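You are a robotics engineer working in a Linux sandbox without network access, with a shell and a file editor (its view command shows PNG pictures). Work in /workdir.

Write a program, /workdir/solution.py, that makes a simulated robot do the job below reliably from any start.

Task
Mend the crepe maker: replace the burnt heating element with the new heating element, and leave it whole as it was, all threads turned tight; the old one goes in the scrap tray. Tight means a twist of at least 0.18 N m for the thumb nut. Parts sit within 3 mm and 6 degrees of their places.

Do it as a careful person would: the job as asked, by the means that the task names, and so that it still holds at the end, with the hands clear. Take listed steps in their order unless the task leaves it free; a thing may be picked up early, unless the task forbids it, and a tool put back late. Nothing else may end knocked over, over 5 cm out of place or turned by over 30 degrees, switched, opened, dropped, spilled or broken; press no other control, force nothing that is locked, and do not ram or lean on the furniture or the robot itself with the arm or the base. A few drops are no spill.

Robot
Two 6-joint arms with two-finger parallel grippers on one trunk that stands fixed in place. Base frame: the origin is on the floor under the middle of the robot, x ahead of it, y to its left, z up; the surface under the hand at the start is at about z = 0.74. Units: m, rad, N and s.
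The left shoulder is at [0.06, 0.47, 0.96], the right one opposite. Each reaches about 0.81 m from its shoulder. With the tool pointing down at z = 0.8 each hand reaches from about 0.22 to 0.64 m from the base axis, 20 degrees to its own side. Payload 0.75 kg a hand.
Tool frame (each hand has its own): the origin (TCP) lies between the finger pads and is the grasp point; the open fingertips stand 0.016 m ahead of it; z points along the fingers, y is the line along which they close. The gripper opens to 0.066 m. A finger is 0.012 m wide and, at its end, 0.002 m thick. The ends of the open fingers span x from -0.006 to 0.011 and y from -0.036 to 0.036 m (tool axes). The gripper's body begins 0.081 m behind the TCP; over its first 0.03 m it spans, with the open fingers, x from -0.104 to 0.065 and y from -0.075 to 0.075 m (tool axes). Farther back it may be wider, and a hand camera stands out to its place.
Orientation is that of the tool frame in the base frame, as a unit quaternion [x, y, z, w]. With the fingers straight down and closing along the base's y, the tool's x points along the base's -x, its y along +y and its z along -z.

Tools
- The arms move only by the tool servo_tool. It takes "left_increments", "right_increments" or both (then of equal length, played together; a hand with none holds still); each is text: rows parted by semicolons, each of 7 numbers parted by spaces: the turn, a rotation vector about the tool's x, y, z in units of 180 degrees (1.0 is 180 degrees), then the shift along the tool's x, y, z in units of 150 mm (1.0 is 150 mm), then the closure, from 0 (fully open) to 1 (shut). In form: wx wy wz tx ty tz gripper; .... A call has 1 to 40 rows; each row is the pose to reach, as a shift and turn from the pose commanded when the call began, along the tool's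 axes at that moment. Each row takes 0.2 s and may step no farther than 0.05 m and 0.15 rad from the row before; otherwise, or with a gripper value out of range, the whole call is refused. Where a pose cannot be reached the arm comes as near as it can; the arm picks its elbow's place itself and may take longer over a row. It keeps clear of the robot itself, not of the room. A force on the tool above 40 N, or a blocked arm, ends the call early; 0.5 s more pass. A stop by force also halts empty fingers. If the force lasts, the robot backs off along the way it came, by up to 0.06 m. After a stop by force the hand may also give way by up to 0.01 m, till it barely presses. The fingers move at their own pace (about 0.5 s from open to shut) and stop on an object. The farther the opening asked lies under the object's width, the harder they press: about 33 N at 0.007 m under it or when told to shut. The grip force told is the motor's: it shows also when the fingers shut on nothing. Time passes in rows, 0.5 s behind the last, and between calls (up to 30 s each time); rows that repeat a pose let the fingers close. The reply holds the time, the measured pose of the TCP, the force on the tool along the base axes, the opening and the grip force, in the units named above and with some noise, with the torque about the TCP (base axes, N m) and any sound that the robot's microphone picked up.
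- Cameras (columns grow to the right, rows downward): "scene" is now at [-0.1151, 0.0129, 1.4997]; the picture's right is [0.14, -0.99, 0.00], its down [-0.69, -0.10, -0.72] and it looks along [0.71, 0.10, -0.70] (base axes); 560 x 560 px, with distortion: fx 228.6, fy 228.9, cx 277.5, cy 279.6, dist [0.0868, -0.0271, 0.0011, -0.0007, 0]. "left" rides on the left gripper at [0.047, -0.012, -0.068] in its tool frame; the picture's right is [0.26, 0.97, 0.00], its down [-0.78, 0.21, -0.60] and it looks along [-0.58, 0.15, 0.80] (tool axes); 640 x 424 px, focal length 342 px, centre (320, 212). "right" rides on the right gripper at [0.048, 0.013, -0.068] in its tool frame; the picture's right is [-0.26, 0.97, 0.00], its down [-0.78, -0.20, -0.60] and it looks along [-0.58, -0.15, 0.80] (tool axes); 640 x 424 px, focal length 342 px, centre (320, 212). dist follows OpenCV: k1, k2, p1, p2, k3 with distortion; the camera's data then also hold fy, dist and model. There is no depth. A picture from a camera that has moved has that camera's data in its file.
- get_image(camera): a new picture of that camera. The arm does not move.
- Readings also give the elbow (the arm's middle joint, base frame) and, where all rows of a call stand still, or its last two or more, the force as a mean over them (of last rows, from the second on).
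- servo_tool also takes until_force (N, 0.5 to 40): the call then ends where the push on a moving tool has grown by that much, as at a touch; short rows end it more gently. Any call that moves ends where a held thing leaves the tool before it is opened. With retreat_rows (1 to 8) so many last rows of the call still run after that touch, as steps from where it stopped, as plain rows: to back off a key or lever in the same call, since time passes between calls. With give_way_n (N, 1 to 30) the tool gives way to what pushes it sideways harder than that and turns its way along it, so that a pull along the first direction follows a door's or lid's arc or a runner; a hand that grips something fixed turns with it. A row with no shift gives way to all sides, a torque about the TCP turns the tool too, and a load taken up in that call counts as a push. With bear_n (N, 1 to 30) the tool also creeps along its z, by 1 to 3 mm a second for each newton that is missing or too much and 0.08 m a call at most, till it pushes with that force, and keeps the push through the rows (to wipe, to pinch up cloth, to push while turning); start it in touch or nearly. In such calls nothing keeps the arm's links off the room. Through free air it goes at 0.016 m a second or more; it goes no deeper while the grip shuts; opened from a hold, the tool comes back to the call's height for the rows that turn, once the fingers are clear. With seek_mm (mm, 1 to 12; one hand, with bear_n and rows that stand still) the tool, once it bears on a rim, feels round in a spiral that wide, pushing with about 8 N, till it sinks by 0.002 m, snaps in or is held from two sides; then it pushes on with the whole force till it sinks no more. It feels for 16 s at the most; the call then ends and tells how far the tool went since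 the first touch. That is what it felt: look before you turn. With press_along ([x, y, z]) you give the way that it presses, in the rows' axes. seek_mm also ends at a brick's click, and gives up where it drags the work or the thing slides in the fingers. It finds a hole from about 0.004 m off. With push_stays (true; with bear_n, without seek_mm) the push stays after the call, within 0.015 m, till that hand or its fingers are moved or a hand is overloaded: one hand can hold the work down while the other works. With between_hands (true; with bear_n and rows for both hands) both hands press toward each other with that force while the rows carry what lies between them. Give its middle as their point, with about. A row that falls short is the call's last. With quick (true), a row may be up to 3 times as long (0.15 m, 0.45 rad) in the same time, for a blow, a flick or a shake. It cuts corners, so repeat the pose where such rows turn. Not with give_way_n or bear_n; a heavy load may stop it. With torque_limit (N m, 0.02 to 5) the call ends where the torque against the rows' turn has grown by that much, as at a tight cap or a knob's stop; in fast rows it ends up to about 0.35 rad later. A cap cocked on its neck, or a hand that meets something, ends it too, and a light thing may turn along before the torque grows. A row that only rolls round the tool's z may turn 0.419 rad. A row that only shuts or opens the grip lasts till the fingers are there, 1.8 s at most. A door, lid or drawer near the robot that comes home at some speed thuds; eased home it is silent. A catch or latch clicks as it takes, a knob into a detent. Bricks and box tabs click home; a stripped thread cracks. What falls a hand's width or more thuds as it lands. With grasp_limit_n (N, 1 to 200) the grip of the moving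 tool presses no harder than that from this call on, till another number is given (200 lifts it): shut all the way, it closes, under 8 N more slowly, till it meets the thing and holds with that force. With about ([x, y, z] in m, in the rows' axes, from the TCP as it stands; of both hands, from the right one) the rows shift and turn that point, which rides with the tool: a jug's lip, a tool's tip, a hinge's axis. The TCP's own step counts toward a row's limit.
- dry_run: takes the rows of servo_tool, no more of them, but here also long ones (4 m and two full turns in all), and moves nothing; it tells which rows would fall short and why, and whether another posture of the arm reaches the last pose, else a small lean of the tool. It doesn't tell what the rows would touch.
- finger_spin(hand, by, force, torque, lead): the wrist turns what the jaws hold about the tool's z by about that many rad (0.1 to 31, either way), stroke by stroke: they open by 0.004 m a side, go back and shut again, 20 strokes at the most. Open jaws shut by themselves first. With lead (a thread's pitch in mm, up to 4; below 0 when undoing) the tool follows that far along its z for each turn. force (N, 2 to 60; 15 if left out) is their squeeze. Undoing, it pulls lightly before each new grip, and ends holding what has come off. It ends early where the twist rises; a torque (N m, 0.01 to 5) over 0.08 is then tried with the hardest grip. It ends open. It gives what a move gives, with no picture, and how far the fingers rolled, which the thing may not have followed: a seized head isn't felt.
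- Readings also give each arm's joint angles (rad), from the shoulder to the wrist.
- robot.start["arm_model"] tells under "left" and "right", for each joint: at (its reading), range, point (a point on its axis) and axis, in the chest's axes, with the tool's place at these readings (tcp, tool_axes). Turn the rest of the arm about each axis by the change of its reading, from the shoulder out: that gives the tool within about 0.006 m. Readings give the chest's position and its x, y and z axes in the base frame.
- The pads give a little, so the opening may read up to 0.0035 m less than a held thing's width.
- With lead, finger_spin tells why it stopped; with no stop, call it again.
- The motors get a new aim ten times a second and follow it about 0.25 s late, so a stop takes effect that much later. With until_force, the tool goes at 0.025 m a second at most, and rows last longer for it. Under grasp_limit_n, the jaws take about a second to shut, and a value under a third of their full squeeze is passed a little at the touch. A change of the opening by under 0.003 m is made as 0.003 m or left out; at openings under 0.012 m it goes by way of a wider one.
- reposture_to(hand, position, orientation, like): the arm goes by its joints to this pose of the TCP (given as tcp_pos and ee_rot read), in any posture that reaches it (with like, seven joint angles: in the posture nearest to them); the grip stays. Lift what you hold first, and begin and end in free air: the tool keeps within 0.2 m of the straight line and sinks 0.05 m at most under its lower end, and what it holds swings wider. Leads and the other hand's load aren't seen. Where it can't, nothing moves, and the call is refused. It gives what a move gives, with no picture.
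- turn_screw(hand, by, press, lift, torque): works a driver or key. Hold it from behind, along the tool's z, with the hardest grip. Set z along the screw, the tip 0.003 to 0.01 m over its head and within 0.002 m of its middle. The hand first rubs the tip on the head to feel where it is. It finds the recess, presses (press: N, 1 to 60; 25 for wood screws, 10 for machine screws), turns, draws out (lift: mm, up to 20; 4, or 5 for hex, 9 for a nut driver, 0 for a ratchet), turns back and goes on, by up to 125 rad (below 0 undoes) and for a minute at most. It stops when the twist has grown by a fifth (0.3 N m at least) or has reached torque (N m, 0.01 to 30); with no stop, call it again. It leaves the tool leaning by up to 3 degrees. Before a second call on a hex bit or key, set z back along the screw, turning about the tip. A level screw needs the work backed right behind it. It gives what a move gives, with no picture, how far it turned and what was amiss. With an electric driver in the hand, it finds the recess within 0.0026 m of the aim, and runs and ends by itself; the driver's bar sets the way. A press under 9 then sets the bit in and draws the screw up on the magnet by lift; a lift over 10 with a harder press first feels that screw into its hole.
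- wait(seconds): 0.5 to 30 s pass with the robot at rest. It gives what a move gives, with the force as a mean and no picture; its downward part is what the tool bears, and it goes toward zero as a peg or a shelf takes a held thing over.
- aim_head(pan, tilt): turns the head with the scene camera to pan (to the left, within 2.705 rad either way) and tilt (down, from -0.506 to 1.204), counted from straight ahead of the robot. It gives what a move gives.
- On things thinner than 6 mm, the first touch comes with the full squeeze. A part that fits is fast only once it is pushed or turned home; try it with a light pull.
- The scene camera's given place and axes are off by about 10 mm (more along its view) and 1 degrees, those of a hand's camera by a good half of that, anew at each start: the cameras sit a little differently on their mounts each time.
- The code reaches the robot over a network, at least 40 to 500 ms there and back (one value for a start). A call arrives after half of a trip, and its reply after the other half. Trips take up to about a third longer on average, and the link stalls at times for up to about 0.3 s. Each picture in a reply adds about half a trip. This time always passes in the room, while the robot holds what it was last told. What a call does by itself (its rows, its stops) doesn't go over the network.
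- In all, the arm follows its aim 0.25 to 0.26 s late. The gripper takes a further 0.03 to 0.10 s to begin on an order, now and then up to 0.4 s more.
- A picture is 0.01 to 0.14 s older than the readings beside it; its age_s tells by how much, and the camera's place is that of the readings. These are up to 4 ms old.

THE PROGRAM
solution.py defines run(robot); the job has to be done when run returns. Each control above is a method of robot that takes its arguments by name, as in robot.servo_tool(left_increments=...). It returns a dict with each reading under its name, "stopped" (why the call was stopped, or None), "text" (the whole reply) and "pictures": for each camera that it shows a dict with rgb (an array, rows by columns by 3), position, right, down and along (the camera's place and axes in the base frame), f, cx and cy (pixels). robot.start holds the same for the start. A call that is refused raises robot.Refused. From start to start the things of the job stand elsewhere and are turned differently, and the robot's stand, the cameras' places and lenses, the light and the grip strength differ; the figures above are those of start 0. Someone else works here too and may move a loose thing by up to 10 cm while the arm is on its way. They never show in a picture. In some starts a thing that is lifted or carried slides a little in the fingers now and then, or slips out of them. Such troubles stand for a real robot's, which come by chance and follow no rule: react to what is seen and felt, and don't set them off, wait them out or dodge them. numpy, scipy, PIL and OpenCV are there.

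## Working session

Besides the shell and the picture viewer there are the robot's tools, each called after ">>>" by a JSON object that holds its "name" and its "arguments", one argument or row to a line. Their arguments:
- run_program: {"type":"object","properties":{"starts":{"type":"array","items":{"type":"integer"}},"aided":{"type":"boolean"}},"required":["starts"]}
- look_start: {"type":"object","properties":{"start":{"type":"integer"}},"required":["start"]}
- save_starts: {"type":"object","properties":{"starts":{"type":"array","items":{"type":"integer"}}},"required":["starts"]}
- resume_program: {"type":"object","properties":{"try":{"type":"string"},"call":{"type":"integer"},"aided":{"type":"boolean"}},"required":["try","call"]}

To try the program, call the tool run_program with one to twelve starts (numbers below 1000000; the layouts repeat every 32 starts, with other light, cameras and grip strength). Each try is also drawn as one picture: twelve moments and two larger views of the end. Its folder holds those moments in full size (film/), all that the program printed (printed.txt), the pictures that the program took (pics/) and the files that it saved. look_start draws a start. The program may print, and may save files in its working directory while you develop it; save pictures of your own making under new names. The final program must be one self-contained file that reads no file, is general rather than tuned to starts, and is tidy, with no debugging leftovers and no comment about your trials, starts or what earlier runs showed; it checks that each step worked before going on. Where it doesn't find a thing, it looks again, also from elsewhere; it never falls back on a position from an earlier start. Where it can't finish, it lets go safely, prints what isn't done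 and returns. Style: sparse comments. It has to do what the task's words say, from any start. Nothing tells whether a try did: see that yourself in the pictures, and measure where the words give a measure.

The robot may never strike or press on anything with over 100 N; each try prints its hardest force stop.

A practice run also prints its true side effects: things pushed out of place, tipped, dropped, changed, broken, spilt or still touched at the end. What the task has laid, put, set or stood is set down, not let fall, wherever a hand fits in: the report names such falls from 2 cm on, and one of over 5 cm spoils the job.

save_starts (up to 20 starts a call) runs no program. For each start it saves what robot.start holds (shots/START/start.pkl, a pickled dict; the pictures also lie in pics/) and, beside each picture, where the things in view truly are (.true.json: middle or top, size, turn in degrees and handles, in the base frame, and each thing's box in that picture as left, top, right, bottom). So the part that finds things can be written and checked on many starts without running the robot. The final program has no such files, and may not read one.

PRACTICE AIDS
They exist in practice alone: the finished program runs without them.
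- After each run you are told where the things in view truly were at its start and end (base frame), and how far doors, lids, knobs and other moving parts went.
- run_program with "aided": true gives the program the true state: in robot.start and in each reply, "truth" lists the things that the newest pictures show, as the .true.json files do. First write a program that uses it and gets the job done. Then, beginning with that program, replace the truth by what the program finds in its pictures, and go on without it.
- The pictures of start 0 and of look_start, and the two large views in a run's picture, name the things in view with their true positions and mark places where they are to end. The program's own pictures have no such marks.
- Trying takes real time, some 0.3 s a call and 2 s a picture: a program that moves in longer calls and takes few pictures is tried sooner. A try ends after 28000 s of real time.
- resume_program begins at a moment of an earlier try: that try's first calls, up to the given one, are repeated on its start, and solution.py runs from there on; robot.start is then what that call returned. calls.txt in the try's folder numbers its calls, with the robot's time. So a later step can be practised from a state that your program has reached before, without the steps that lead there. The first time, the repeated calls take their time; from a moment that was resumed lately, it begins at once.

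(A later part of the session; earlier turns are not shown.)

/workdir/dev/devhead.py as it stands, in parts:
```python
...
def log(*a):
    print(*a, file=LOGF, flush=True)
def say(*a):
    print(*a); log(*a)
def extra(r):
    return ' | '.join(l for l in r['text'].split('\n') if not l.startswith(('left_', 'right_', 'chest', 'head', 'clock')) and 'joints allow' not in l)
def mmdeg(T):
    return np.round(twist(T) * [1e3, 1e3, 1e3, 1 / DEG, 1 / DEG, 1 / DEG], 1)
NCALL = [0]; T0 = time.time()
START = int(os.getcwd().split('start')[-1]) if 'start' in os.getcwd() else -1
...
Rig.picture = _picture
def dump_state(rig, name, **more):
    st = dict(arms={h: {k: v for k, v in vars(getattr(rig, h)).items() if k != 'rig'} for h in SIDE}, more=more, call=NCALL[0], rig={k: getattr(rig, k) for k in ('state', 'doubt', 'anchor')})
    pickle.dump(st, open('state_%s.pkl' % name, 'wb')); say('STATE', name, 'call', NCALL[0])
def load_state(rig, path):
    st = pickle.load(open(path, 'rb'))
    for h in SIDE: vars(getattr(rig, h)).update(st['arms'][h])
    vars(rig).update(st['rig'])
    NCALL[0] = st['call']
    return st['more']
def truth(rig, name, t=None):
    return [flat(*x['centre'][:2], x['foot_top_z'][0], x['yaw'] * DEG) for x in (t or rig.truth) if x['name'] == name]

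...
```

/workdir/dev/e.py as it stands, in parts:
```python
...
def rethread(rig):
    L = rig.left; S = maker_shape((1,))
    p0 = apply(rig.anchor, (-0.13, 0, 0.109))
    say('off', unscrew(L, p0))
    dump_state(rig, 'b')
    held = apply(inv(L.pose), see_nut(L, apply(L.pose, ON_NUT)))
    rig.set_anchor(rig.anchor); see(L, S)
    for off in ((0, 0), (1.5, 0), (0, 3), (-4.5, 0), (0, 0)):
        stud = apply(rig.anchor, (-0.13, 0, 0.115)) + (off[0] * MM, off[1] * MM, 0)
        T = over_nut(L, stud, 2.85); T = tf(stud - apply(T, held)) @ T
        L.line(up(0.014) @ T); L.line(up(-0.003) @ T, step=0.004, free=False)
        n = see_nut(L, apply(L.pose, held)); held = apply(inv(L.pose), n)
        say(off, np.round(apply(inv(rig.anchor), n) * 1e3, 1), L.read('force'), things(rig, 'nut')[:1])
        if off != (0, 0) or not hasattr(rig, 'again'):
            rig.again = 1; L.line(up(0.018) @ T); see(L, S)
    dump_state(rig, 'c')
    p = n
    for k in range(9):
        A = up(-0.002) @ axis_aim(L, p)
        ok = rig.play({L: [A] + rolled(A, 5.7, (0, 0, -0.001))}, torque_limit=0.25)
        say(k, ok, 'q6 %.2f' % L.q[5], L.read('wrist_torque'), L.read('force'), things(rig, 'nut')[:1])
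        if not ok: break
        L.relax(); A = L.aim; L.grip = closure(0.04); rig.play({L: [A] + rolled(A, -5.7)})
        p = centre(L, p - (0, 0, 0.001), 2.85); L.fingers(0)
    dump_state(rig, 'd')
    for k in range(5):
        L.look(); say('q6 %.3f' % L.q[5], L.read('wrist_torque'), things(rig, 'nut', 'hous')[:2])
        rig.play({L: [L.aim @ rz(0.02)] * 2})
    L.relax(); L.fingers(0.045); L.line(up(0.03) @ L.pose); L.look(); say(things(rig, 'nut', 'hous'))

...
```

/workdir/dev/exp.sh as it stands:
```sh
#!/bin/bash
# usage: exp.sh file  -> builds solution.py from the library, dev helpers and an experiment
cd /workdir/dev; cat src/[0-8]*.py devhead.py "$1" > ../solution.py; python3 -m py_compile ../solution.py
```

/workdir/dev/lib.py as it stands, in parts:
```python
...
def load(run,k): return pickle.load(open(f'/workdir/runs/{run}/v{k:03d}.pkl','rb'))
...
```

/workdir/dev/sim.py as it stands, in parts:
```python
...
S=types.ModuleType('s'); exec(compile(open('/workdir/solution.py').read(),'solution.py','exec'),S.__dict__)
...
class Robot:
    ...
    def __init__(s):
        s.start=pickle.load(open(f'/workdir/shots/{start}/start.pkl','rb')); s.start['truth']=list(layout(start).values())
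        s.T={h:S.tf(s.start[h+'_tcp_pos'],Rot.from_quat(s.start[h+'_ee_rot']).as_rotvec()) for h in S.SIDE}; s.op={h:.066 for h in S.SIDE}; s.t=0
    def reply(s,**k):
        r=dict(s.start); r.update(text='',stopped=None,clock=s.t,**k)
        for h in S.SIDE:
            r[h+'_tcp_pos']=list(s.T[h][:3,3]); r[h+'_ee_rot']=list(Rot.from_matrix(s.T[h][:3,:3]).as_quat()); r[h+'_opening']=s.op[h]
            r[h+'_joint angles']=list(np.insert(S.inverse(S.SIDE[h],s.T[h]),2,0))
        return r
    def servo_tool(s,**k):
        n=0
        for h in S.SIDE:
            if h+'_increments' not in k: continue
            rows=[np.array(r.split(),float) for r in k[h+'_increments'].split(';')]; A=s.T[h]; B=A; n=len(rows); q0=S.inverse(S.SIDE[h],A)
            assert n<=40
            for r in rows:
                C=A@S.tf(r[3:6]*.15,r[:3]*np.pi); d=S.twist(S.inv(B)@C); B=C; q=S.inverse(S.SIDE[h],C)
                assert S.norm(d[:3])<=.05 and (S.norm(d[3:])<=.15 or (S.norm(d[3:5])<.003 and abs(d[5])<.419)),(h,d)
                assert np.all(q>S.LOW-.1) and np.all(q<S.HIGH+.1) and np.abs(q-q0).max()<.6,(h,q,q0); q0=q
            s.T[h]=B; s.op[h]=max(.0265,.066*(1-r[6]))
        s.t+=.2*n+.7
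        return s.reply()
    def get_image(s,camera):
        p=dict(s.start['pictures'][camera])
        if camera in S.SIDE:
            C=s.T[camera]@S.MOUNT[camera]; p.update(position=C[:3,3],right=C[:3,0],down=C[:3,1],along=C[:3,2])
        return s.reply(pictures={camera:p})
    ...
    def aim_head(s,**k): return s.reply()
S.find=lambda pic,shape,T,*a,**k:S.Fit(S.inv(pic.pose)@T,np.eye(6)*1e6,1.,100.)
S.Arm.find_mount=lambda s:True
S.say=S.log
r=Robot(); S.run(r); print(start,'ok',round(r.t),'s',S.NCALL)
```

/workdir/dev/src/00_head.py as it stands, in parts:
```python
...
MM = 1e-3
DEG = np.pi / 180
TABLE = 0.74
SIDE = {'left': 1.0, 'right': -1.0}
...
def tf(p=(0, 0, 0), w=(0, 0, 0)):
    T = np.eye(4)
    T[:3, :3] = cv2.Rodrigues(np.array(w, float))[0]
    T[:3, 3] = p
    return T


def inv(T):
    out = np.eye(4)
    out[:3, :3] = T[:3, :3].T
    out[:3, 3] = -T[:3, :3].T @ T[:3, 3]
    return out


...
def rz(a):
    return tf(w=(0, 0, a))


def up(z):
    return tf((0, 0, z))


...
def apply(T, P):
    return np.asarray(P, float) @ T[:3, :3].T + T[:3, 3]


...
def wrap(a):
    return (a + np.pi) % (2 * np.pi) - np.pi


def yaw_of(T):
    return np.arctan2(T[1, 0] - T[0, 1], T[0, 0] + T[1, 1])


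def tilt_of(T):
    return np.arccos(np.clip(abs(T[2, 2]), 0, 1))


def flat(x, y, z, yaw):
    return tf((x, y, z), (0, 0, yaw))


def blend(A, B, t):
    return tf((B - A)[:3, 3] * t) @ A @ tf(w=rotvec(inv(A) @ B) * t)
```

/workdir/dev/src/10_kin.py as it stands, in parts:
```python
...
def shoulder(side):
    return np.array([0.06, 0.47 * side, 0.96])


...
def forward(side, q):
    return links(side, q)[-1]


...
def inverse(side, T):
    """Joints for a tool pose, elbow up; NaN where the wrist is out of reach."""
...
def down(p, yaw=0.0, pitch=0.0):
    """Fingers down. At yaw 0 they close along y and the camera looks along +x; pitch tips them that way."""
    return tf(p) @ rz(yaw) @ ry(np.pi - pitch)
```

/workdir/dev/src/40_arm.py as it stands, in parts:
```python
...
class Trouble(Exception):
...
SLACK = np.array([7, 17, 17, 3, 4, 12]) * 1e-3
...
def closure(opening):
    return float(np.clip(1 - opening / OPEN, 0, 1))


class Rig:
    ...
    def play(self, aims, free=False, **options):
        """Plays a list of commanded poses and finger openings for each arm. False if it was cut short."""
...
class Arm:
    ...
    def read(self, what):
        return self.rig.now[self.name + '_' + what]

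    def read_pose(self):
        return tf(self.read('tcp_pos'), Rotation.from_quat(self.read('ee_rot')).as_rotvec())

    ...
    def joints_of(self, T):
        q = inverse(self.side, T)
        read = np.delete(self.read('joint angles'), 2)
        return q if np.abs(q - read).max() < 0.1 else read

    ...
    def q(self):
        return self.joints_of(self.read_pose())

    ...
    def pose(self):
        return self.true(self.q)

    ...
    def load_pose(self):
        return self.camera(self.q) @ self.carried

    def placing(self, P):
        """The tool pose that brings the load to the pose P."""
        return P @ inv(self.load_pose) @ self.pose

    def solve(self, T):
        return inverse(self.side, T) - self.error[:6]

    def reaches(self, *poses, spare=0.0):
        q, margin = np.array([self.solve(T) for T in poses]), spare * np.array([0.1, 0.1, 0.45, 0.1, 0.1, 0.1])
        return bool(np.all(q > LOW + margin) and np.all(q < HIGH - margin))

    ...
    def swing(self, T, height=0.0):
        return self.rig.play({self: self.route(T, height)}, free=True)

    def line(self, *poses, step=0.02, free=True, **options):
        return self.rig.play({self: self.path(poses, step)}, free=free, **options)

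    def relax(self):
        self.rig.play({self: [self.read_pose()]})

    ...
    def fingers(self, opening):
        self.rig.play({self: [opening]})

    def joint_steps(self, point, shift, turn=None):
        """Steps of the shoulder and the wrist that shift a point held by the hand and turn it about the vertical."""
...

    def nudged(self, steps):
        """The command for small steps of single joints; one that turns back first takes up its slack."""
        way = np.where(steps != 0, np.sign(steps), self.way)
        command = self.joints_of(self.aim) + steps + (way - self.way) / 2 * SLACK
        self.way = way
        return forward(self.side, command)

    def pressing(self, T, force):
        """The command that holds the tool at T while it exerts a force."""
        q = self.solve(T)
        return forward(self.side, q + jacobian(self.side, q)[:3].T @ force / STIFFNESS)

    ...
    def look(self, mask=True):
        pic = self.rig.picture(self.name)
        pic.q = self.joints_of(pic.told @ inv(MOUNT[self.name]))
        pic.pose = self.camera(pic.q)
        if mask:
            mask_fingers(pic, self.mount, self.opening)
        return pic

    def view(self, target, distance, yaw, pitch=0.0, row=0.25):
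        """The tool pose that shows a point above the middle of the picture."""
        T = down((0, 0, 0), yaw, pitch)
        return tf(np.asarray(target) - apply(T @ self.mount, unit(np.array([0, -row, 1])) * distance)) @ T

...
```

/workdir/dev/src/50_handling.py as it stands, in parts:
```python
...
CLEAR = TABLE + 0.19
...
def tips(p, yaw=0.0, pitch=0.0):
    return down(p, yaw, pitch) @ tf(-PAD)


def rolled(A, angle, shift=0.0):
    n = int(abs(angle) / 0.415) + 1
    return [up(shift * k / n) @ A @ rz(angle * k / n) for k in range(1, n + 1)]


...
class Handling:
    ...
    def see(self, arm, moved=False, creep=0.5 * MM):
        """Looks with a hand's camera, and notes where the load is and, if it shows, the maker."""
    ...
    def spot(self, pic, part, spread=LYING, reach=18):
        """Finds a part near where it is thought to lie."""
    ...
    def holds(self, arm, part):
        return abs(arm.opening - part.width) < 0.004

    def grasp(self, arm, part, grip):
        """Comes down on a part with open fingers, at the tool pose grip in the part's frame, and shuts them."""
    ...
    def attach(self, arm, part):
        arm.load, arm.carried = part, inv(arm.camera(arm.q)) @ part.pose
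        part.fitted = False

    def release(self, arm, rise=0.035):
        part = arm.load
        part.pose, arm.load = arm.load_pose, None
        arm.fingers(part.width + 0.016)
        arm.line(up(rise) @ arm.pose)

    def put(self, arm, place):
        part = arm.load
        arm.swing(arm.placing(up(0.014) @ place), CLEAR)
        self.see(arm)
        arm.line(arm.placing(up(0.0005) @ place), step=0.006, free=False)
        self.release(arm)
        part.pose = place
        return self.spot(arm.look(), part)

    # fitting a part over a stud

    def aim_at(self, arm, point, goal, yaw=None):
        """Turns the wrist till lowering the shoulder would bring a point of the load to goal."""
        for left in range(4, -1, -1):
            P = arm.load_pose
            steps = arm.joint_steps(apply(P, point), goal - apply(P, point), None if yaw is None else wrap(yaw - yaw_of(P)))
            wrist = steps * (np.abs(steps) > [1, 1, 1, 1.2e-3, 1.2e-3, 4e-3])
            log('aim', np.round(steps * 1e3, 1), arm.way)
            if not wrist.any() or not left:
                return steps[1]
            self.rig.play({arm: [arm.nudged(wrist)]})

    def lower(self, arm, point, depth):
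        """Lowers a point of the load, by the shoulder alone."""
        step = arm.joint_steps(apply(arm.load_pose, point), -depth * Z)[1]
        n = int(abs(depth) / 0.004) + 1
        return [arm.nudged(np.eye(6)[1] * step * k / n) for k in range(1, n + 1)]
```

```bash
cd /workdir/dev; python3 - <<'E'
s=open('src/40_arm.py').read()
a=s.index('    def nudged(self, steps):'); b=s.index('    def pressing(self')
s=s[:a]+'''    def nudged(self, steps):
        """Commands for small steps of single joints; one that turns back first takes up its slack."""
        way = np.where(steps != 0, np.sign(steps), self.way)
        start, self.way = self.joints_of(self.aim) + (way - self.way) / 2 * SLACK, way
        n = int(np.abs(steps).max() / 0.012) + 1
        return [forward(self.side, start + steps * k / n) for k in range(1, n + 1)]

'''+s[b:]
open('src/40_arm.py','w').write(s)
s=open('src/50_handling.py').read()
s=s[:s.index('    # fitting a part over a stud')]+'''    # fitting a part over a stud

    def aim_at(self, arm, point, goal, yaw=None):
        """Turns the wrist till lowering the shoulder would bring a point of the load to goal."""
        for _ in range(4):
            P = arm.load_pose
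            steps = arm.joint_steps(apply(P, point), goal - apply(P, point), None if yaw is None else wrap(yaw - yaw_of(P)))
            log('aim', np.round(steps * 1e3, 1), arm.way)
            steps *= np.abs(steps) > [1, 1, 1, 1.2e-3, 1.2e-3, 4e-3]
            if not steps.any():
                return
            self.rig.play({arm: arm.nudged(steps)})

    def sinking(self, arm, point, depth):
        """Commands that lower a point of the load by the shoulder alone."""
        return arm.nudged(np.eye(6)[1] * arm.joint_steps(apply(arm.load_pose, point), -depth * Z)[1])

    def height(self, arm, point):
        return apply(inv(self.seat(arm.load)) @ arm.load_pose, point)[2] - point[2]

    def tap(self, arm, point, mouth, offset, oriented):
        """Aims from just above the mouth, a height over the seat, and goes lightly past it."""
        part = arm.load
        seat = self.seat(part)
        for _ in range(4):
            gap = self.height(arm, point) - mouth
            if 0.8 * MM < gap < 3.5 * MM and arm.way[1] > 0:
                break
            self.rig.play({arm: self.sinking(arm, point, gap - (2 * MM if gap > 2.5 * MM else 5.5 * MM))})
        self.aim_at(arm, point, apply(seat, point + part.shift + (*offset, mouth)), yaw_of(seat) if oriented else None)
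        log('tap gap %.1f' % ((self.height(arm, point) - mouth) * 1e3), mmdeg(inv(seat) @ arm.load_pose))
        self.rig.play({arm: self.sinking(arm, point, self.height(arm, point) - mouth + 3.5 * MM)})
        by_joints = self.height(arm, point) - mouth
        self.see(arm)
        say('tap', part.name, np.round(np.array(offset) * 1e3, 1), 'depth %.1f %.1f' % (-by_joints * 1e3, (mouth - self.height(arm, point)) * 1e3), mmdeg(inv(self.seat(part)) @ arm.load_pose)[[0, 1, 3, 4]], arm.read('force')[2])
        return self.height(arm, point) < mouth - 1.8 * MM

    def slip_on(self, arm, point, mouth, oriented=True):
        rings = [(0, 0)] + [(r * MM * np.cos(a), r * MM * np.sin(a)) for r, n in ((0, 1), (1.0, 5), (2.0, 9))
                            for a in np.arange(n) * 4 * np.pi / n]
        return any(self.tap(arm, point, mouth, offset, oriented) for offset in rings)

    def teach(self, arm):
        """Notes where a part that is known to sit right seems to be."""
        self.see(arm)
        part = arm.load
        part.shift = (apply(inv(self.seat(part)) @ arm.load_pose, part.spot) - part.spot) * (1, 1, 0)
        say('teach', part.name, mmdeg(inv(self.seat(part)) @ arm.load_pose))
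'''
open('src/50_handling.py','w').write(s)
E
cat > src/60_nuts.py <<'E'


# ---------------------------------------------------------------- the thumb nuts

ON_NUT = np.array([0.002, 0, 0.026])
ROLL_END = 2.85
PERCH, STUD_TIP = 6 * MM, 14 * MM
ASTRIDE = 0.04


class Nuts(Handling):
    def over(self, nut, roll, lift=0.0):
        """The left hand upright over a nut, its last joint at roll."""
        T = down(nut.pose[:3, 3] + lift * Z)
        return T @ rz(self.left.solve(T @ tf(-ON_NUT))[5] - roll) @ tf(-ON_NUT)

    def centre(self, nut, roll):
        arm = self.left
        self.spot(arm.look(), nut, np.array([6 * MM] * 3 + [1 * DEG] * 3))
        for _ in range(3):
            if np.all(np.abs(apply(inv(arm.pose), nut.pose[:3, 3]) - ON_NUT) < [0.0018, 0.003, 0.002]):
                break
            arm.line(self.over(nut, roll))

    def stroke(self, nut, angle):
        """Shuts the fingers and rolls about the nut's own axis."""
        arm = self.left
        A = tf((nut.pose - arm.pose)[:3, 3] * (1, 1, 0)) @ arm.read_pose()
        nut.pose = up(-angle / (2 * np.pi) * MM) @ nut.pose
        return [0.0, A] + rolled(A, angle, -0.001 if angle < 0 else -0.003) if False else [0.0, A] + rolled(A, angle, 0.001 if angle < 0 else -0.002)

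    def risen(self, nut):
        return (nut.pose - self.seat(nut))[2, 3]

    def unscrew(self, nut):
        arm = self.left
        nut.pose = self.seat(nut)
        arm.grip = closure(ASTRIDE)
        arm.swing(self.over(nut, -ROLL_END, 0.024), CLEAR)
        self.see(arm)
        nut.pose = self.seat(nut)
        arm.line(self.over(nut, -ROLL_END), step=0.012)
        for k in range(14):
            self.centre(nut, -ROLL_END)
            log('risen %.1f' % (self.risen(nut) * 1e3))
            steps = self.stroke(nut, -2 * ROLL_END)
            back = [ASTRIDE] + rolled(steps[-1], 2 * ROLL_END)
            if k < 6:
                self.rig.play({arm: steps + back})
                continue
            self.rig.play({arm: steps})
            if self.holds(arm, nut):
                self.attach(arm, nut)
                self.teach(arm)
                arm.line(up(0.007) @ arm.pose, free=False)
                say('lift', k, arm.read('force'), '%.1f' % (self.height(arm, np.zeros(3)) * 1e3))
                if arm.read('force')[2] > -9:
                    arm.line(up(0.03) @ arm.pose)
                    return
                arm.load, nut.fitted = None, True
                arm.relax()
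            self.rig.play({arm: [ASTRIDE] + rolled(arm.aim, 2 * ROLL_END)})
        raise Trouble('the %s does not come off' % nut.name)
E
python3 - <<'E'
s=open('/workdir/dev/src/60_nuts.py').read()
s=s.replace("rolled(A, angle, -0.001 if angle < 0 else -0.003) if False else [0.0, A] + ","")
open('/workdir/dev/src/60_nuts.py','w').write(s)
E
cat > x1.py <<'E'

def things(rig, *names):
    return [t['centre'] + [t['yaw'], t['tilt']] for t in rig.truth if any(n in t['name'] for n in names)]

def old_state(job, run):
    rig = job.rig
    load_state(rig, '/workdir/runs/%s/state_d.pkl' % run)
    job.plate.fitted = job.nuts[0].fitted = job.nuts[1].fitted = False

def take(job, arm, part, grip):
    if part.fitted: part.pose = job.seat(part)
    arm.grip = closure(part.width + 0.018)
    arm.swing(up(0.035) @ part.pose @ grip, CLEAR)
    pic = job.see(arm)
    if part.fitted: part.pose = job.seat(part)
    else: job.spot(pic, part, reach=40)
    return job.grasp(arm, part, grip)

def hold_down(job):
    R = job.right; M = job.rig.anchor
    R.grip = 1.0
    p = apply(M, (0.05, -0.1, 0.0605)); d = p - shoulder(-1); yaw = np.arctan2(d[1], d[0]) + 0.3
    pitch = next(t for t in np.arange(0.6, 1.3, 0.05) if R.reaches(tips(p + 0.05 * Z, yaw, t), tips(p - 0.03 * Z, yaw, t), spare=1))
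    say('pitch', pitch)
    G = tips(p, yaw, pitch)
    R.swing(up(0.04) @ G, CLEAR); job.see(R)
    G = tips(apply(job.rig.anchor, (0.05, -0.1, 0.0605)), yaw, pitch)
    R.line(up(0.004) @ G, step=0.01, free=False)
    for f in (10, 25):
        job.rig.play({R: [blend(R.aim, R.pressing(up(0.004) @ G, -f * Z), t) for t in (.33, .66, 1)]})
        say('hold', f, R.read('force'), mmdeg(inv(G) @ R.pose))
    return G

def run(robot):
    job = Nuts(robot); rig = job.rig; L, R = job.left, job.right
    old_state(job, '011_start%d' % START)
    nut, bar, old = job.nuts[2], job.bar, job.old
    job.see(L, moved=True)
    job.unscrew(nut)
    O = np.zeros(3)
    L.line(L.placing(tf(nut.shift) @ up(0.022) @ flat(*job.seat(nut)[:3, 3], yaw_of(L.load_pose))), step=0.01); job.see(L)
    for off in ((0, 0), (0.7, 0), (0, -0.7), (-1.3, 0), (0, 1.3), (2, 0)):
        job.tap(L, O, STUD_TIP, np.array(off) * MM, False)
        if tilt_of(L.load_pose) > 0.15: break
    L.line(up(0.03) @ L.pose)
    job.put(L, flat(0.41, 0.55, TABLE, yaw_of(L.load_pose)))
    dump_state(rig, 'e')
    grip = tips(bar.spot, 0)
    say('bar', take(job, L, bar, grip), L.opening); job.teach(L)
    L.line(up(0.03) @ L.pose, step=0.008, free=False); job.see(L); say(things(rig, 'bar', 'hous'), L.read('force'))
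    L.line(up(0.02) @ L.pose); job.see(L)
    BARP = flat(0.475, 0.58, TABLE, -np.pi / 2)
    say('put', job.put(L, BARP))
    M = rig.anchor
    for p, d, yaw in (((0, 0, .08), .2, -1.7), ((0, 0, .08), .2, 0.0)):
        L.swing(L.view(apply(M, p), d, yaw), CLEAR); job.see(L)
    grip = tips(old.spot, 0, 0.0)
    say('old', take(job, L, old, grip), L.opening); job.teach(L)
    P = L.pose; free = False
    def pull(forces):
        for f in forces:
            rig.play({L: [blend(L.aim, L.pressing(P, f * Z), t) for t in (.5, 1)]}); L.look()
            say('pull', f, L.read('force'), np.round((L.pose - P)[:3, 3] * 1e3, 1), things(rig, 'elem', 'hous'), extra(rig.now))
            t = things(rig, 'hous')
            if (L.pose - P)[2, 3] > 0.004: return not t or t[0][2] < 0.8025
        return False
    free = pull((8, 12, 16, 20, 24, 28, 32))
    if not free:
        rig.play({L: [blend(L.aim, L.pressing(P, 0 * Z), t) for t in (.25, .5, .75, 1)]})
        G = hold_down(job)
        free = pull((16, 20, 24, 28, 32, 36, 40))
        R.line(up(0.01) @ G, G @ up(-0.1), free=False); R.swing(down((0.36, -0.3, 1.0)))
    dump_state(rig, 'f')
    if not free: return
    L.line(up(0.03) @ P); job.see(L); L.line(up(0.06) @ P); job.see(L)
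    say('put', job.put(L, flat(0.42, 0.70, TABLE, -np.pi / 2)))
    M = rig.anchor
    for p, d, yaw, pitch in (((0, -.075, .07), .15, -1.7, 0), ((0, -.075, .07), .15, -0.1, 0), ((0, -.075, .07), .15, 1.3, 0), ((0, 0, .07), .2, -1.7, 0), ((0, 0, .07), .2, 0, 0), ((0, 0.05, .07), .16, -1.0, 0)):
        L.swing(L.view(apply(M, p), d, yaw, pitch), CLEAR); job.see(L)
    dump_state(rig, 'g', parts=[(p.pose, p.shift, p.fitted) for p in job.parts])
    say('old', take(job, L, old, grip), L.opening)
    L.line(up(0.03) @ L.pose); job.see(L)
    L.swing(L.placing(up(0.03) @ job.seat(old)), CLEAR); job.see(L)
    L.line(L.placing(up(0.02) @ job.seat(old) @ tf(old.shift)), step=0.005); job.see(L)
    for mouth in (16, 13, 10, 7, 4):
        if not job.tap(L, old.spot, mouth * MM, (0, 0), True): break
    P = L.placing(job.seat(old) @ tf(old.shift))
    for f in (6, 12, 18, 24, 30, 36):
        rig.play({L: [blend(L.aim, L.pressing(P, -f * Z), t) for t in (.5, 1)]}); t = extra(rig.now); job.see(L)
        say('push', f, L.read('force'), mmdeg(inv(job.seat(old)) @ L.load_pose), things(rig, 'elem'), t)
        if job.height(L, old.spot) < 0.001 and f > 20: break
    rig.play({L: [blend(L.aim, L.read_pose(), t) for t in (.33, .66, 1)]}); job.release(L); old.fitted = True; job.see(L)
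    dump_state(rig, 'h', parts=[(p.pose, p.shift, p.fitted) for p in job.parts])
    say('bar', take(job, L, bar, tips(bar.spot, 0)))
    L.line(up(0.03) @ L.pose); job.see(L)
    L.swing(L.placing(up(0.04) @ job.seat(bar)), CLEAR); job.see(L)
    L.line(L.placing(up(0.03) @ job.seat(bar) @ tf(bar.shift)), step=0.005); job.see(L)
    if not job.slip_on(L, O, 0.024): return
    L.line(L.placing(up(0.014) @ job.seat(bar) @ tf(bar.shift)), step=0.005, free=False); job.see(L)
    if not job.slip_on(L, O, 0.0115): return
    L.line(L.placing(job.seat(bar) @ tf(bar.shift)), step=0.005, free=False); job.see(L)
    say(mmdeg(inv(job.seat(bar)) @ L.load_pose)); job.release(L); bar.fitted = True; job.see(L); say(things(rig, 'bar'))
    L.grip = closure(0.045)
    L.swing(job.over(nut, 2.0, 0.03), CLEAR); job.spot(L.look(), nut, reach=40)
    L.line(job.over(nut, 2.0), step=0.012); job.centre(nut, 2.0); L.fingers(0); job.attach(L, nut)
    L.line(up(0.03) @ L.pose); job.see(L)
    P = nut.pose; nut.pose = job.seat(nut); T = job.over(nut, ROLL_END, 0.035)
    L.swing(T, CLEAR); job.see(L)
    L.line(L.placing(tf(nut.shift) @ up(0.021) @ flat(*job.seat(nut)[:3, 3], yaw_of(L.load_pose))), step=0.007); job.see(L)
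    if not job.slip_on(L, O, STUD_TIP, False): return
    rig.play({L: job.sinking(L, O, job.height(L, O) - PERCH + 0.001)}); job.see(L)
    nut.pose = flat(*L.load_pose[:3, 3], 0); L.load = None; nut.fitted = True
    dump_state(rig, 'i', parts=[(p.pose, p.shift, p.fitted) for p in job.parts])
    for k in range(10):
        if k: job.centre(nut, ROLL_END)
        say('risen %.1f' % (job.risen(nut) * 1e3), things(rig, 'nut')[:1])
        if job.risen(nut) < 0.0014: break
        steps = job.stroke(nut, 2 * ROLL_END)
        rig.play({L: steps + [ASTRIDE] + rolled(steps[-1], -2 * ROLL_END)})
    dump_state(rig, 'j', parts=[(p.pose, p.shift, p.fitted) for p in job.parts])
    for k in range(3):
        if k: job.centre(nut, ROLL_END)
        A = job.stroke(nut, 2 * ROLL_END)[1]
        rig.play({L: [0.0, A]})
        ok = rig.play({L: [up(-0.001) @ A @ rz(2 * ROLL_END * j / 30) for j in range(1, 31)]}, torque_limit=0.12)
        t = extra(rig.now); L.look(); say(ok, '%.2f' % L.q[5], L.read('wrist_torque'), things(rig, 'nut')[:1], t)
        if not ok:
            for j in range(6):
                rig.play({L: [L.aim @ rz(0.04 if j < 3 else 0.15)]}); t = extra(rig.now); L.look(); say('%.3f' % L.q[5], L.read('wrist_torque'), L.opening, things(rig, 'nut')[:1], t)
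            break
        rig.play({L: [ASTRIDE] + rolled(L.aim, -2 * ROLL_END)})
    L.relax(); L.fingers(0.045); L.line(up(0.04) @ L.pose); job.see(L); say(things(rig, 'nut', 'hous'))
E
./exp.sh x1.py; python3 - <<'E'
s=open('/workdir/dev/sim.py').read()
s=s.replace("S.say=S.log","S.say=S.log\nS.Handling.holds=lambda *a:True\nS.things=lambda *a:[]")
open('/workdir/dev/sim.py','w').write(s)
E
python3 sim.py 14; tail -30 /tmp/sim_start14/log.txt | cut -c1-200
```

```text
#189 pic 1 left
maker 1.00 100 60 [0. 0. 0. 0. 0. 0.] [-0.  0.  0.  0.  0.  0.]Traceback (most recent call last):
  File "/workdir/dev/sim.py", line 45, in <module>
    r=Robot(); S.run(r); print(start,'ok',round(r.t),'s',S.NCALL)
               ~~~~~^^^
  File "solution.py", line 1123, in run
    job.unscrew(nut)
    ~~~~~~~~~~~^^^^^
  File "solution.py", line 1001, in unscrew
    arm.swing(self.over(nut, -ROLL_END, 0.024), CLEAR)
    ~~~~~~~~~^^^^^^^^^^^^^^^^^^^^^^^^^^^^^^^^^^^^^^^^^
  File "solution.py", line 695, in swing
    return self.rig.play({self: self.route(T, height)}, free=True)
           ~~~~~~~~~~~~~^^^^^^^^^^^^^^^^^^^^^^^^^^^^^^^^^^^^^^^^^^
  File "solution.py", line 1079, in play
    r = _play(self, aims, free, **o)
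  File "solution.py", line 552, in play
    reply = self.call('servo_tool', **rows, **options)
  File "solution.py", line 1043, in _call
    r = getattr(self.robot, tool)(**kw); NCALL[0] += 1
  File "/workdir/dev/sim.py", line 28, in servo_tool
    assert S.norm(d[:3])<=.05 and (S.norm(d[3:])<=.15 or (S.norm(d[3:5])<.003 and abs(d[5])<.419)),(h,d)
           ^^^^^^^^^^^^^^^^^^^^^^^^^^^^^^^^^^^^^^^^^^^^^^^^^^^^^^^^^^^^^^^^^^^^^^^^^^^^^^^^^^^^^^^
AssertionError: ('left', array([ 0.0498, -0.0423, -0.1638,  0.0135, -0.0337,  0.2659]))
```

```bash
cd /workdir/dev; python3 - <<'E'
s=open('/workdir/dev/sim.py').read()
s=s.replace("r=Robot(); S.run(r)","""_ls=S.load_state
def ls(rig,path):
    m=_ls(rig,path)
    for h in S.SIDE: r.T[h]=getattr(rig,h).aim
    rig.now=r.reply(); return m
S.load_state=ls
r=Robot(); S.run(r)""").replace("1.,100.)","1.,200.)")
open('/workdir/dev/sim.py','w').write(s)
E
python3 sim.py 14; tail -30 /tmp/sim_start14/log.txt | cut -c1-200
```

```text
#189 pic 1 left
maker 1.00 200 60 [-0.  0.  0.  0.  0.  0.] [ 0.  0.  0. -0. -0. -0.]
#190 3.7 servo_ left=15 L[410.5 271.6 869. ] F[-0.6, -0.1, 0.1] T[-0.01, 0.04, -0.03] op 40.0/0   rt0
#191 pic 2 left
maker 1.00 200 12 [0. 0. 0. 0. 0. 0.] [ 0. -0.  0.  0.  0.  0.]
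#192 4.8 servo_ left=2 L[411.  267.  850.5] F[-0.6, -0.1, 0.1] T[-0.01, 0.04, -0.03] op 40.0/0   rt0
#193 pic 3 left
spot inner nut 1.00 200 [ 0. -0.  0.  0.  0.  0.]
risen 0.0
#194 11.7 servo_ left=31 L[417.7 268.9 856.9] F[-0.6, -0.1, 0.1] T[-0.01, 0.04, -0.03] op 40.0/0   rt0Traceback (most recent call last):
  File "/workdir/dev/sim.py", line 51, in <module>
    r=Robot(); S.run(r); print(start,'ok',round(r.t),'s',S.NCALL)
               ~~~~~^^^
  File "solution.py", line 1123, in run
    job.unscrew(nut)
    ~~~~~~~~~~~^^^^^
  File "solution.py", line 1011, in unscrew
    self.rig.play({arm: steps + back})
    ~~~~~~~~~~~~~^^^^^^^^^^^^^^^^^^^^^
  File "solution.py", line 1082, in play
    pickle.dump(dict(call=NCALL[0], arm=a.name, free=free, q0=q0[a][0], aim0=q0[a][1], cmd=[inverse(a.side, T) for T in p], q=a.q, F=a.read('force'), T=a.read('wrist_torque'), ok=r, op=a.opening), f)
                                                                                            ~~~~~~~^^^^^^^^^^^
  File "solution.py", line 119, in inverse
    w = T[:3, 3] - HAND * T[:3, 2] - shoulder(side)
        ~^^^^^^^
TypeError: 'float' object is not subscriptable
```

```bash
cd /workdir/dev; python3 - <<'E'
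s=open('devhead.py').read()
s=s.replace("for T in p], q=a.q","for T in p if np.ndim(T)], q=a.q")
open('devhead.py','w').write(s)
s=open('sim.py').read()
s=s.replace("s.op={h:.066 for h in S.SIDE}; s.t=0","s.op={h:.066 for h in S.SIDE}; s.t=0; s.C=dict(s.T)")
s=s.replace("A=s.T[h]; B=A;","A=s.C[h]; B=A; qr=S.inverse(S.SIDE[h],s.T[h]);")
s=s.replace("q0=q\n","q0=q; qr=np.clip(qr,q-S.FRICTION*.9,q+S.FRICTION*.9)\n")
s=s.replace("s.T[h]=B;","s.C[h]=B; s.T[h]=S.forward(S.SIDE[h],qr);")
s=s.replace("r.T[h]=getattr(rig,h).aim","r.T[h]=r.C[h]=getattr(rig,h).aim")
open('sim.py','w').write(s)
E
./exp.sh x1.py; python3 sim.py 14; grep -v "pic\|^maker\|^load\|^spot" /tmp/sim_start14/log.txt | tail -50 | cut -c1-140
```

```text
#235 73.2 servo_ left=2 L[414.  269.4 870.5] F[-0.6, -0.1, 0.1] T[-0.01, 0.04, -0.03] op 26.5/0   rt0
#236 74.1 servo_ left=1 L[413.2 269.9 866.4] F[-0.6, -0.1, 0.1] T[-0.01, 0.04, -0.03] op 26.5/0   rt0
aim [ 0.   4.1  0.   4.  -8.3  0. ] [-1.  1.  1. -1.  1. -1.]
#237 75.0 servo_ left=1 L[414.4 269.2 866.4] F[-0.6, -0.1, 0.1] T[-0.01, 0.04, -0.03] op 26.5/0   rt0
aim [ 0.   4.1  0.   4.  -1.4  0. ] [-1.  1.  1.  1. -1. -1.]
#238 75.9 servo_ left=1 L[414.4 268.5 866.4] F[-0.6, -0.1, 0.1] T[-0.01, 0.04, -0.03] op 26.5/0   rt0
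aim [0.  4.1 0.  0.2 0.  0. ] [-1.  1.  1.  1. -1. -1.]
tap gap 1.7 [ 0.1  1.8 15.7  0.1  0.1 -0.1]
#239 77.0 servo_ left=2 L[413.3 269.1 861.2] F[-0.6, -0.1, 0.1] T[-0.01, 0.04, -0.03] op 26.5/0   rt0
tap inner nut [0.  1.3] depth 3.5 3.5 [-0.4  0.3 -0.6  0.3] 0.1
#241 78.1 servo_ left=2 L[415.2 268.  870.5] F[-0.6, -0.1, 0.1] T[-0.01, 0.04, -0.03] op 26.5/0   rt0
#242 79.0 servo_ left=1 L[414.4 268.5 866.4] F[-0.6, -0.1, 0.1] T[-0.01, 0.04, -0.03] op 26.5/0   rt0
aim [ 0.   4.   0.  12.3  2.4  0. ] [-1.  1.  1.  1. -1. -1.]
#243 80.1 servo_ left=2 L[413.1 266.8 866.4] F[-0.6, -0.1, 0.1] T[-0.01, 0.04, -0.03] op 26.5/0   rt0
aim [ 0.   4.1  0.  -0.   1.4  0. ] [-1.  1.  1.  1.  1. -1.]
#244 81.0 servo_ left=1 L[412.9 266.9 866.4] F[-0.6, -0.1, 0.1] T[-0.01, 0.04, -0.03] op 26.5/0   rt0
aim [ 0.   4.1  0.  -0.  -0.   0. ] [-1.  1.  1.  1.  1. -1.]
tap gap 1.7 [ 2.2  0.5 15.7 -0.2 -0.4  0.3]
#245 82.1 servo_ left=2 L[411.8 267.5 861.2] F[-0.6, -0.1, 0.1] T[-0.01, 0.04, -0.03] op 26.5/0   rt0
tap inner nut [2. 0.] depth 3.5 3.5 [ 1.6 -1.  -0.9 -0.2] 0.1
#247 83.2 servo_ left=2 L[412.2 267.2 892.3] F[-0.6, -0.1, 0.1] T[-0.01, 0.04, -0.03] op 26.5/0   rt0
#248 87.3 servo_ left=17 L[407.7 550.6 779.5] F[-0.6, -0.1, 0.1] T[-0.01, 0.04, -0.03] op 26.5/0   rt0
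#250 88.6 servo_ left=3 L[408.6 550.8 766.9] F[-0.6, -0.1, 0.1] T[-0.01, 0.04, -0.03] op 26.5/0   rt0
#251 89.5 servo_ left=1 L[408.6 550.8 766.9] F[-0.6, -0.1, 0.1] T[-0.01, 0.04, -0.03] op 43.0/0   rt0
#252 90.6 servo_ left=2 L[409.4 551.  802.8] F[-0.6, -0.1, 0.1] T[-0.01, 0.04, -0.03] op 43.0/0   rt0
STATE e call 253
#254 97.3 servo_ left=30 L[413.8 265.7 867.7] F[-0.6, -0.1, 0.1] T[-0.01, 0.04, -0.03] op 38.0/0   rt0
#256 98.6 servo_ left=3 L[413.4 265.9 832.5] F[-0.6, -0.1, 0.1] T[-0.01, 0.04, -0.03] op 38.0/0   rt0
#257 99.5 servo_ left=1 L[413.4 265.9 832.5] F[-0.6, -0.1, 0.1] T[-0.01, 0.04, -0.03] op 26.5/0   rt0
bar True 0.0265
teach clamp bar [ 0.  0.  0.  0. -0.  0.]
#259 101.0 servo_ left=4 L[413.9 265.7 863.6] F[-0.6, -0.1, 0.1] T[-0.01, 0.04, -0.03] op 26.5/0   rt0
[] [-0.6, -0.1, 0.1]
#261 102.1 servo_ left=2 L[414.3 265.4 884.6] F[-0.6, -0.1, 0.1] T[-0.01, 0.04, -0.03] op 26.5/0   rt0
#263 106.6 servo_ left=19 L[473.8 577.4 771.1] F[-0.6, -0.1, 0.1] T[-0.01, 0.04, -0.03] op 26.5/0   rt0
#265 107.9 servo_ left=3 L[474.1 577.5 758.3] F[-0.6, -0.1, 0.1] T[-0.01, 0.04, -0.03] op 26.5/0   rt0
#266 108.8 servo_ left=1 L[474.1 577.5 758.3] F[-0.6, -0.1, 0.1] T[-0.01, 0.04, -0.03] op 36.0/0   rt0
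#267 109.9 servo_ left=2 L[474.  577.5 793.9] F[-0.6, -0.1, 0.1] T[-0.01, 0.04, -0.03] op 36.0/0   rt0
put True
#269 113.6 servo_ left=15 L[411.8 304.7 948. ] F[-0.6, -0.1, 0.1] T[-0.01, 0.04, -0.03] op 36.0/0   rt0
#271 115.7 servo_ left=7 L[378.  262.3 948.2] F[-0.6, -0.1, 0.1] T[-0.01, 0.04, -0.03] op 36.0/0   rt0
#273 118.8 servo_ left=12 L[339.6 278.5 867.4] F[-0.6, -0.1, 0.1] T[-0.01, 0.04, -0.03] op 43.7/0   rt0
#275 120.1 servo_ left=3 L[339.4 278.6 832.4] F[-0.6, -0.1, 0.1] T[-0.01, 0.04, -0.03] op 43.7/0   rt0
#276 121.0 servo_ left=1 L[339.4 278.6 832.4] F[-0.6, -0.1, 0.1] T[-0.01, 0.04, -0.03] op 26.5/0   rt0
old True 0.0265
teach burnt element [ 0.  0. -0. -0.  0. -0.]
#278 122.1 servo_ left=2 L[341.4 277.2 835.7] F[-0.6, -0.1, 0.1] T[-0.01, 0.04, -0.03] op 26.5/0   rt0
pull 8 [-0.6, -0.1, 0.1] [ 2.  -1.4  3.3] [] 
#280 123.2 servo_ left=2 L[343.7 275.6 839.3] F[-0.6, -0.1, 0.1] T[-0.01, 0.04, -0.03] op 26.5/0   rt0
pull 12 [-0.6, -0.1, 0.1] [ 4.3 -2.9  6.9] [] Traceback (most recent call last):
  File "/workdir/dev/sim.py", line 51, in <module>
    r=Robot(); S.run(r); print(start,'ok',round(r.t),'s',S.NCALL)
               ~~~~~^^^
  File "solution.py", line 1157, in run
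    dump_state(rig, 'f')
    ~~~~~~~~~~^^^^^^^^^^
  File "solution.py", line 1066, in dump_state
    pickle.dump(st, open('state_%s.pkl' % name, 'wb')); say('STATE', name, 'call', NCALL[0])
    ~~~~~~~~~~~^^^^^^^^^^^^^^^^^^^^^^^^^^^^^^^^^^^^^^^
_pickle.PicklingError: Can't pickle <class 's.Part'>: import of module 's' failed
```

```bash
cd /workdir/dev; python3 - <<'E'
s=open('devhead.py').read()
a=s.index('def dump_state'); b=s.index('def truth(')
s=s[:a]+'''def dump_state(job, name):
    rig = job.rig; plain = lambda o: {k: (v.name if k == 'load' and v else v) for k, v in vars(o).items() if k not in ('rig', 'shape', 'left', 'right', 'parts', 'nuts') and (k == 'load' or not isinstance(v, Part))}
    st = dict(arms={h: plain(getattr(rig, h)) for h in SIDE}, parts=[plain(p) for p in job.parts], job=plain(job), call=NCALL[0], rig={k: getattr(rig, k) for k in ('state', 'doubt', 'anchor')})
    pickle.dump(st, open('state_%s.pkl' % name, 'wb')); say('STATE', name, 'call', NCALL[0])
def load_state(job, path):
    st = pickle.load(open(path, 'rb')); rig = job.rig
    for h in SIDE:
        arm = getattr(rig, h); vars(arm).update(st['arms'][h])
        arm.load = next((p for p in job.parts if p.name == arm.load), None)
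    vars(rig).update(st['rig']); vars(job).update(st.get('job', {}))
    for p, v in zip(job.parts, st.get('parts', ())): vars(p).update({k: x for k, x in v.items() if k not in ('seat', 'spot', 'width')})
    NCALL[0] = st['call']
def things(rig, *names):
    return [t['centre'] + [t['yaw'], t['tilt']] for t in getattr(rig, 'truth', None) or [] if any(n in t['name'] for n in names) and 'centre' in t]
'''+s[b:]
open('devhead.py','w').write(s)
s=open('x1.py').read()
s=s[s.index('def old_state'):]
import re
s=s.replace("load_state(rig,","load_state(job,")
s=re.sub(r"dump_state\(rig, ('.')[^\n]*",r"dump_state(job, \1)",s)
s=s.replace("flat(0.41, 0.55,","flat(0.33, 0.49,").replace("flat(0.475, 0.58,","flat(0.385, 0.57,").replace("flat(0.42, 0.70,","flat(0.51, 0.58,")
open('x1.py','w').write('\n'+s)
s=open('sim.py').read()
s=s.replace("def ls(rig,path):\n    m=_ls(rig,path)","def ls(job,path):\n    m=_ls(job,path); rig=job.rig")
open('sim.py','w').write(s)
E
./exp.sh x1.py; python3 sim.py 14; grep -v "pic\|^maker\|^load\|^spot\|^aim" /tmp/sim_start14/log.txt | tail -12 | cut -c1-140
cat > ../solution.py <<'E'
import time
def run(robot):
    t=time.time()
    for k in range(4): robot.get_image(camera='left')
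    print(t,time.time())
E
```

```text
14 ok 300 s [422]
#410 275.5 servo_ left=2 L[411.1 270.9 851.9] F[-0.6, -0.1, 0.1] T[-0.01, 0.04, -0.03] op 26.5/0   rt2
#411 282.2 servo_ left=30 torque_limit=0.12 L[411.1 270.9 851.9] F[-0.6, -0.1, 0.1] T[-0.01, 0.04, -0.03] op 26.5/0   rt2
True -2.85 [-0.01, 0.04, -0.03] [] 
#413 285.9 servo_ left=15 L[411.1 270.9 851.9] F[-0.6, -0.1, 0.1] T[-0.01, 0.04, -0.03] op 40.0/0   rt2
#415 287.0 servo_ left=2 L[411.1 270.9 851.9] F[-0.6, -0.1, 0.1] T[-0.01, 0.04, -0.03] op 26.5/0   rt2
#416 293.7 servo_ left=30 torque_limit=0.12 L[411.1 270.9 851.9] F[-0.6, -0.1, 0.1] T[-0.01, 0.04, -0.03] op 26.5/0   rt2
True -2.85 [-0.01, 0.04, -0.03] [] 
#418 297.4 servo_ left=15 L[411.1 270.9 851.9] F[-0.6, -0.1, 0.1] T[-0.01, 0.04, -0.03] op 40.0/0   rt2
#419 298.3 servo_ left=1 L[411.1 270.9 851.9] F[-0.6, -0.1, 0.1] T[-0.01, 0.04, -0.03] op 40.0/0   rt2
#420 299.2 servo_ left=1 L[411.1 270.9 851.9] F[-0.6, -0.1, 0.1] T[-0.01, 0.04, -0.03] op 45.0/0   rt2
#421 300.5 servo_ left=3 L[411.4 270.7 892.2] F[-0.6, -0.1, 0.1] T[-0.01, 0.04, -0.03] op 45.0/0   rt2
[]
```

>>> {"name": "resume_program", "arguments": {
  "try": "011_start13",
  "call": 1
}}

```text
start 13: the program ran to its end; ended at 4 s after 4 calls; force stops 0; side effects: none; picture: runs/012_start13/film.png
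truly, at the start (base frame, m): crepe maker housing middle [0.427, 0.055, 0.801], turned -71.0 degrees; heating element middle [0.367, -0.446, 0.752], turned 107.0 degrees; crepe plate middle [0.427, 0.055, 0.834], turned -71.0 degrees; thumb nut middle [0.385, 0.178, 0.858], turned -71.0 degrees; thumb nut middle [0.47, -0.068, 0.858], turned -71.0 degrees; maker scrap top [0.6, -0.37, 0.744], turned -90.0 degrees
truly, at the end (base frame, m): crepe maker housing middle [0.427, 0.055, 0.801], turned -71.0 degrees; heating element middle [0.367, -0.446, 0.752], turned 107.0 degrees; crepe plate middle [0.427, 0.055, 0.834], turned -71.0 degrees; thumb nut middle [0.385, 0.178, 0.858], turned -71.0 degrees; thumb nut middle [0.47, -0.068, 0.858], turned -71.0 degrees; maker scrap top [0.6, -0.37, 0.744], turned -90.0 degrees; scrap tray middle [0.6, -0.37, 0.751], turned -90.0 degrees
1798423061.857582 1798423065.007606
```

>>> {"name": "resume_program", "arguments": {
  "try": "011_start15",
  "call": 1
}}

```text
start 15: the program ran to its end; ended at 4 s after 4 calls; force stops 0; side effects: none; picture: runs/013_start15/film.png
truly, at the start (base frame, m): crepe maker housing middle [0.531, 0.15, 0.801], turned -96.0 degrees; heating element middle [0.384, -0.398, 0.752], turned -68.0 degrees; crepe plate middle [0.531, 0.15, 0.834], turned -96.0 degrees; thumb nut middle [0.545, 0.279, 0.858], turned -96.0 degrees; thumb nut middle [0.516, 0.021, 0.858], turned -96.0 degrees; maker scrap top [0.65, -0.32, 0.744], turned -90.0 degrees
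truly, at the end (base frame, m): crepe maker housing middle [0.531, 0.15, 0.801], turned -96.0 degrees; heating element middle [0.384, -0.398, 0.752], turned -68.0 degrees; crepe plate middle [0.531, 0.15, 0.834], turned -96.0 degrees; thumb nut middle [0.545, 0.279, 0.858], turned -96.0 degrees; thumb nut middle [0.516, 0.021, 0.858], turned -96.0 degrees; maker scrap top [0.65, -0.32, 0.744], turned -90.0 degrees; scrap tray middle [0.65, -0.32, 0.751], turned -90.0 degrees
1798423103.3204017 1798423108.050397
```

```bash
cd /workdir/dev; ./exp.sh x1.py
```

```text
(no output)
```

>>> {"name": "resume_program", "arguments": {
  "try": "011_start14",
  "call": 188,
  "aided": true
}}

```text
start 14: the program ran to its end; ended at 868 s after 284 calls; force stops 0; side effects: none; picture: runs/014_start14/film.png
truly, at the start (base frame, m): crepe maker housing middle [0.469, 0.214, 0.801], turned -83.0 degrees; heating element middle [0.368, -0.388, 0.752], turned -85.0 degrees; crepe plate middle [0.469, 0.214, 0.834], turned -83.0 degrees; thumb nut middle [0.454, 0.343, 0.858], turned -83.0 degrees; thumb nut middle [0.484, 0.085, 0.858], turned -83.0 degrees; maker scrap top [0.6, -0.27, 0.744], turned -90.0 degrees; scrap tray middle [0.6, -0.27, 0.751], turned -90.0 degrees
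truly, at the end (base frame, m): crepe maker housing middle [0.406, 0.27, 0.801], turned -100.0 degrees; heating element middle [0.368, -0.388, 0.752], turned -85.0 degrees; clamp bar middle [0.406, 0.27, 0.819], turned -100.0 degrees; crepe plate middle [0.36, -0.159, 0.761], turned -82.0 degrees; thumb nut middle [0.406, 0.27, 0.833], turned -68.0 degrees; thumb nut middle [0.332, 0.548, 0.749], turned -123.0 degrees; thumb nut middle [0.33, 0.607, 0.749], turned -90.0 degrees; burnt heating element middle [0.4, 0.272, 0.818], turned -100.0 degrees; maker scrap top [0.6, -0.27, 0.744], turned -90.0 degrees; scrap tray middle [0.6, -0.27, 0.751], turned -90.0 degrees; leaflet middle [0.767, 0.144, 0.873], turned -88.0 degrees
68, -0.388, 0.752, -85.0, 0], [0.401, 0.272, 0.821, -99.0, 0]] 
pull 20 [-1.1, 0.4, -8.8] [ 0.5 -0.6  3.5] [[0.407, 0.271, 0.801, -100.0, 0], [0.368, -0.388, 0.752, -85.0, 0], [0.401, 0.271, 0.823, -99.0, 0]] 
pull 24 [-2.9, 2.1, -11.5] [ 0.6 -0.8  5.9] [[0.407, 0.271, 0.801, -100.0, 0], [0.368, -0.388, 0.752, -85.0, 0], [0.401, 0.271, 0.825, -99.0, 0]] 
STATE f call 308
put True
STATE g call 330
old True 0.0258
tap burnt element [0. 0.] depth 1.6 1.5 [-1.4  0.1 -0.2 -0.5] 0.5
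push 6 [0.2, -0.6, 3.6] [-1.4  0.4  0.6 -0.  -0.2 -0.1] [[0.368, -0.388, 0.752, -85.0, 0], [0.401, 0.272, 0.819, -100.0, 0]] 
push 12 [-0.3, 0.6, 11.2] [-1.8  0.3  0.1  0.   0.2 -0.1] [[0.368, -0.388, 0.752, -85.0, 0], [0.401, 0.272, 0.819, -100.0, 0]] 
push 18 [-1.3, 0.9, 18.4] [-1.8  0.3  0.   0.   0.2 -0. ] [[0.368, -0.388, 0.752, -85.0, 0], [0.401, 0.272, 0.818, -100.0, 0]] 
push 24 [0.8, -0.7, 28.2] [-1.8  0.3  0.   0.   0.1 -0. ] [[0.368, -0.388, 0.752, -85.0, 0], [0.401, 0.272, 0.818, -100.0, 0]] 
STATE h call 360
bar True
tap clamp bar [0. 0.] depth 1.4 1.4 [-1.7 -0.7 -0.9 -0.4] 4.1
tap clamp bar [0. 0.] depth 1.3 1.1 [-0.5  1.5 -0.2 -0.3] 1.8
tap clamp bar [1. 0.] depth 1.7 2.2 [ 0.4  0.9 -0.6 -0.7] 0.1
tap clamp bar [0. 0.] depth 2.1 2.4 [-0.4  1.  -0.  -0. ] 1.1
[-0.7  1.1  0.1  0.1 -0.5 -0. ]
[[0.406, 0.27, 0.819, -100.0, 0]]
tap inner nut [0. 0.] depth 1.4 1.9 [-2.5  1.4  0.6 -0. ] 1.8
STATE i call 431
risen 5.6 [[0.407, 0.271, 0.839, -48.0, 0]]
risen 5.3 [[0.407, 0.271, 0.838, -3.0, 0]]
risen 3.8 [[0.407, 0.271, 0.838, 52.0, 0]]
risen 3.3 [[0.407, 0.271, 0.837, 109.0, 0]]
risen 2.6 [[0.407, 0.27, 0.836, 167.0, 0]]
risen 1.6 [[0.406, 0.27, 0.835, -139.0, 0]]
risen 0.6 [[0.406, 0.27, 0.834, -98.0, 0]]
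STATE j call 448
True -2.85 [0.05, -0.04, 0.35] [[0.406, 0.27, 0.833, -57.0, 0]] 
False 2.76 [-0.06, -0.03, -0.35] [[0.406, 0.27, 0.833, -66.0, 0]] stopped in row 2 (left hand): the torque grew by the amount asked; the commanded pose is now the measured one
2.759 [0.04, 0.05, 0.38] 0.0262 [[0.406, 0.27, 0.833, -66.0, 0]] 
2.724 [0.04, 0.0, 0.46] 0.0262 [[0.406, 0.27, 0.833, -67.0, 0]] 
2.680 [0.03, 0.06, 0.51] 0.0264 [[0.406, 0.27, 0.833, -67.0, 0]] 
2.531 [0.08, -0.03, 0.48] 0.0269 [[0.406, 0.27, 0.833, -68.0, 0]] 
2.370 [0.07, -0.01, 0.2] 0.0262 [[0.406, 0.27, 0.833, -68.0, 0]] 
2.230 [0.05, 0.0, 0.43] 0.0261 [[0.406, 0.27, 0.833, -68.0, 0]] 
[[0.406, 0.27, 0.801, -100.0, 0], [0.406, 0.27, 0.833, -68.0, 0], [0.332, 0.548, 0.749, -123.0, 0], [0.33, 0.607, 0.749, -90.0, 0]]
```

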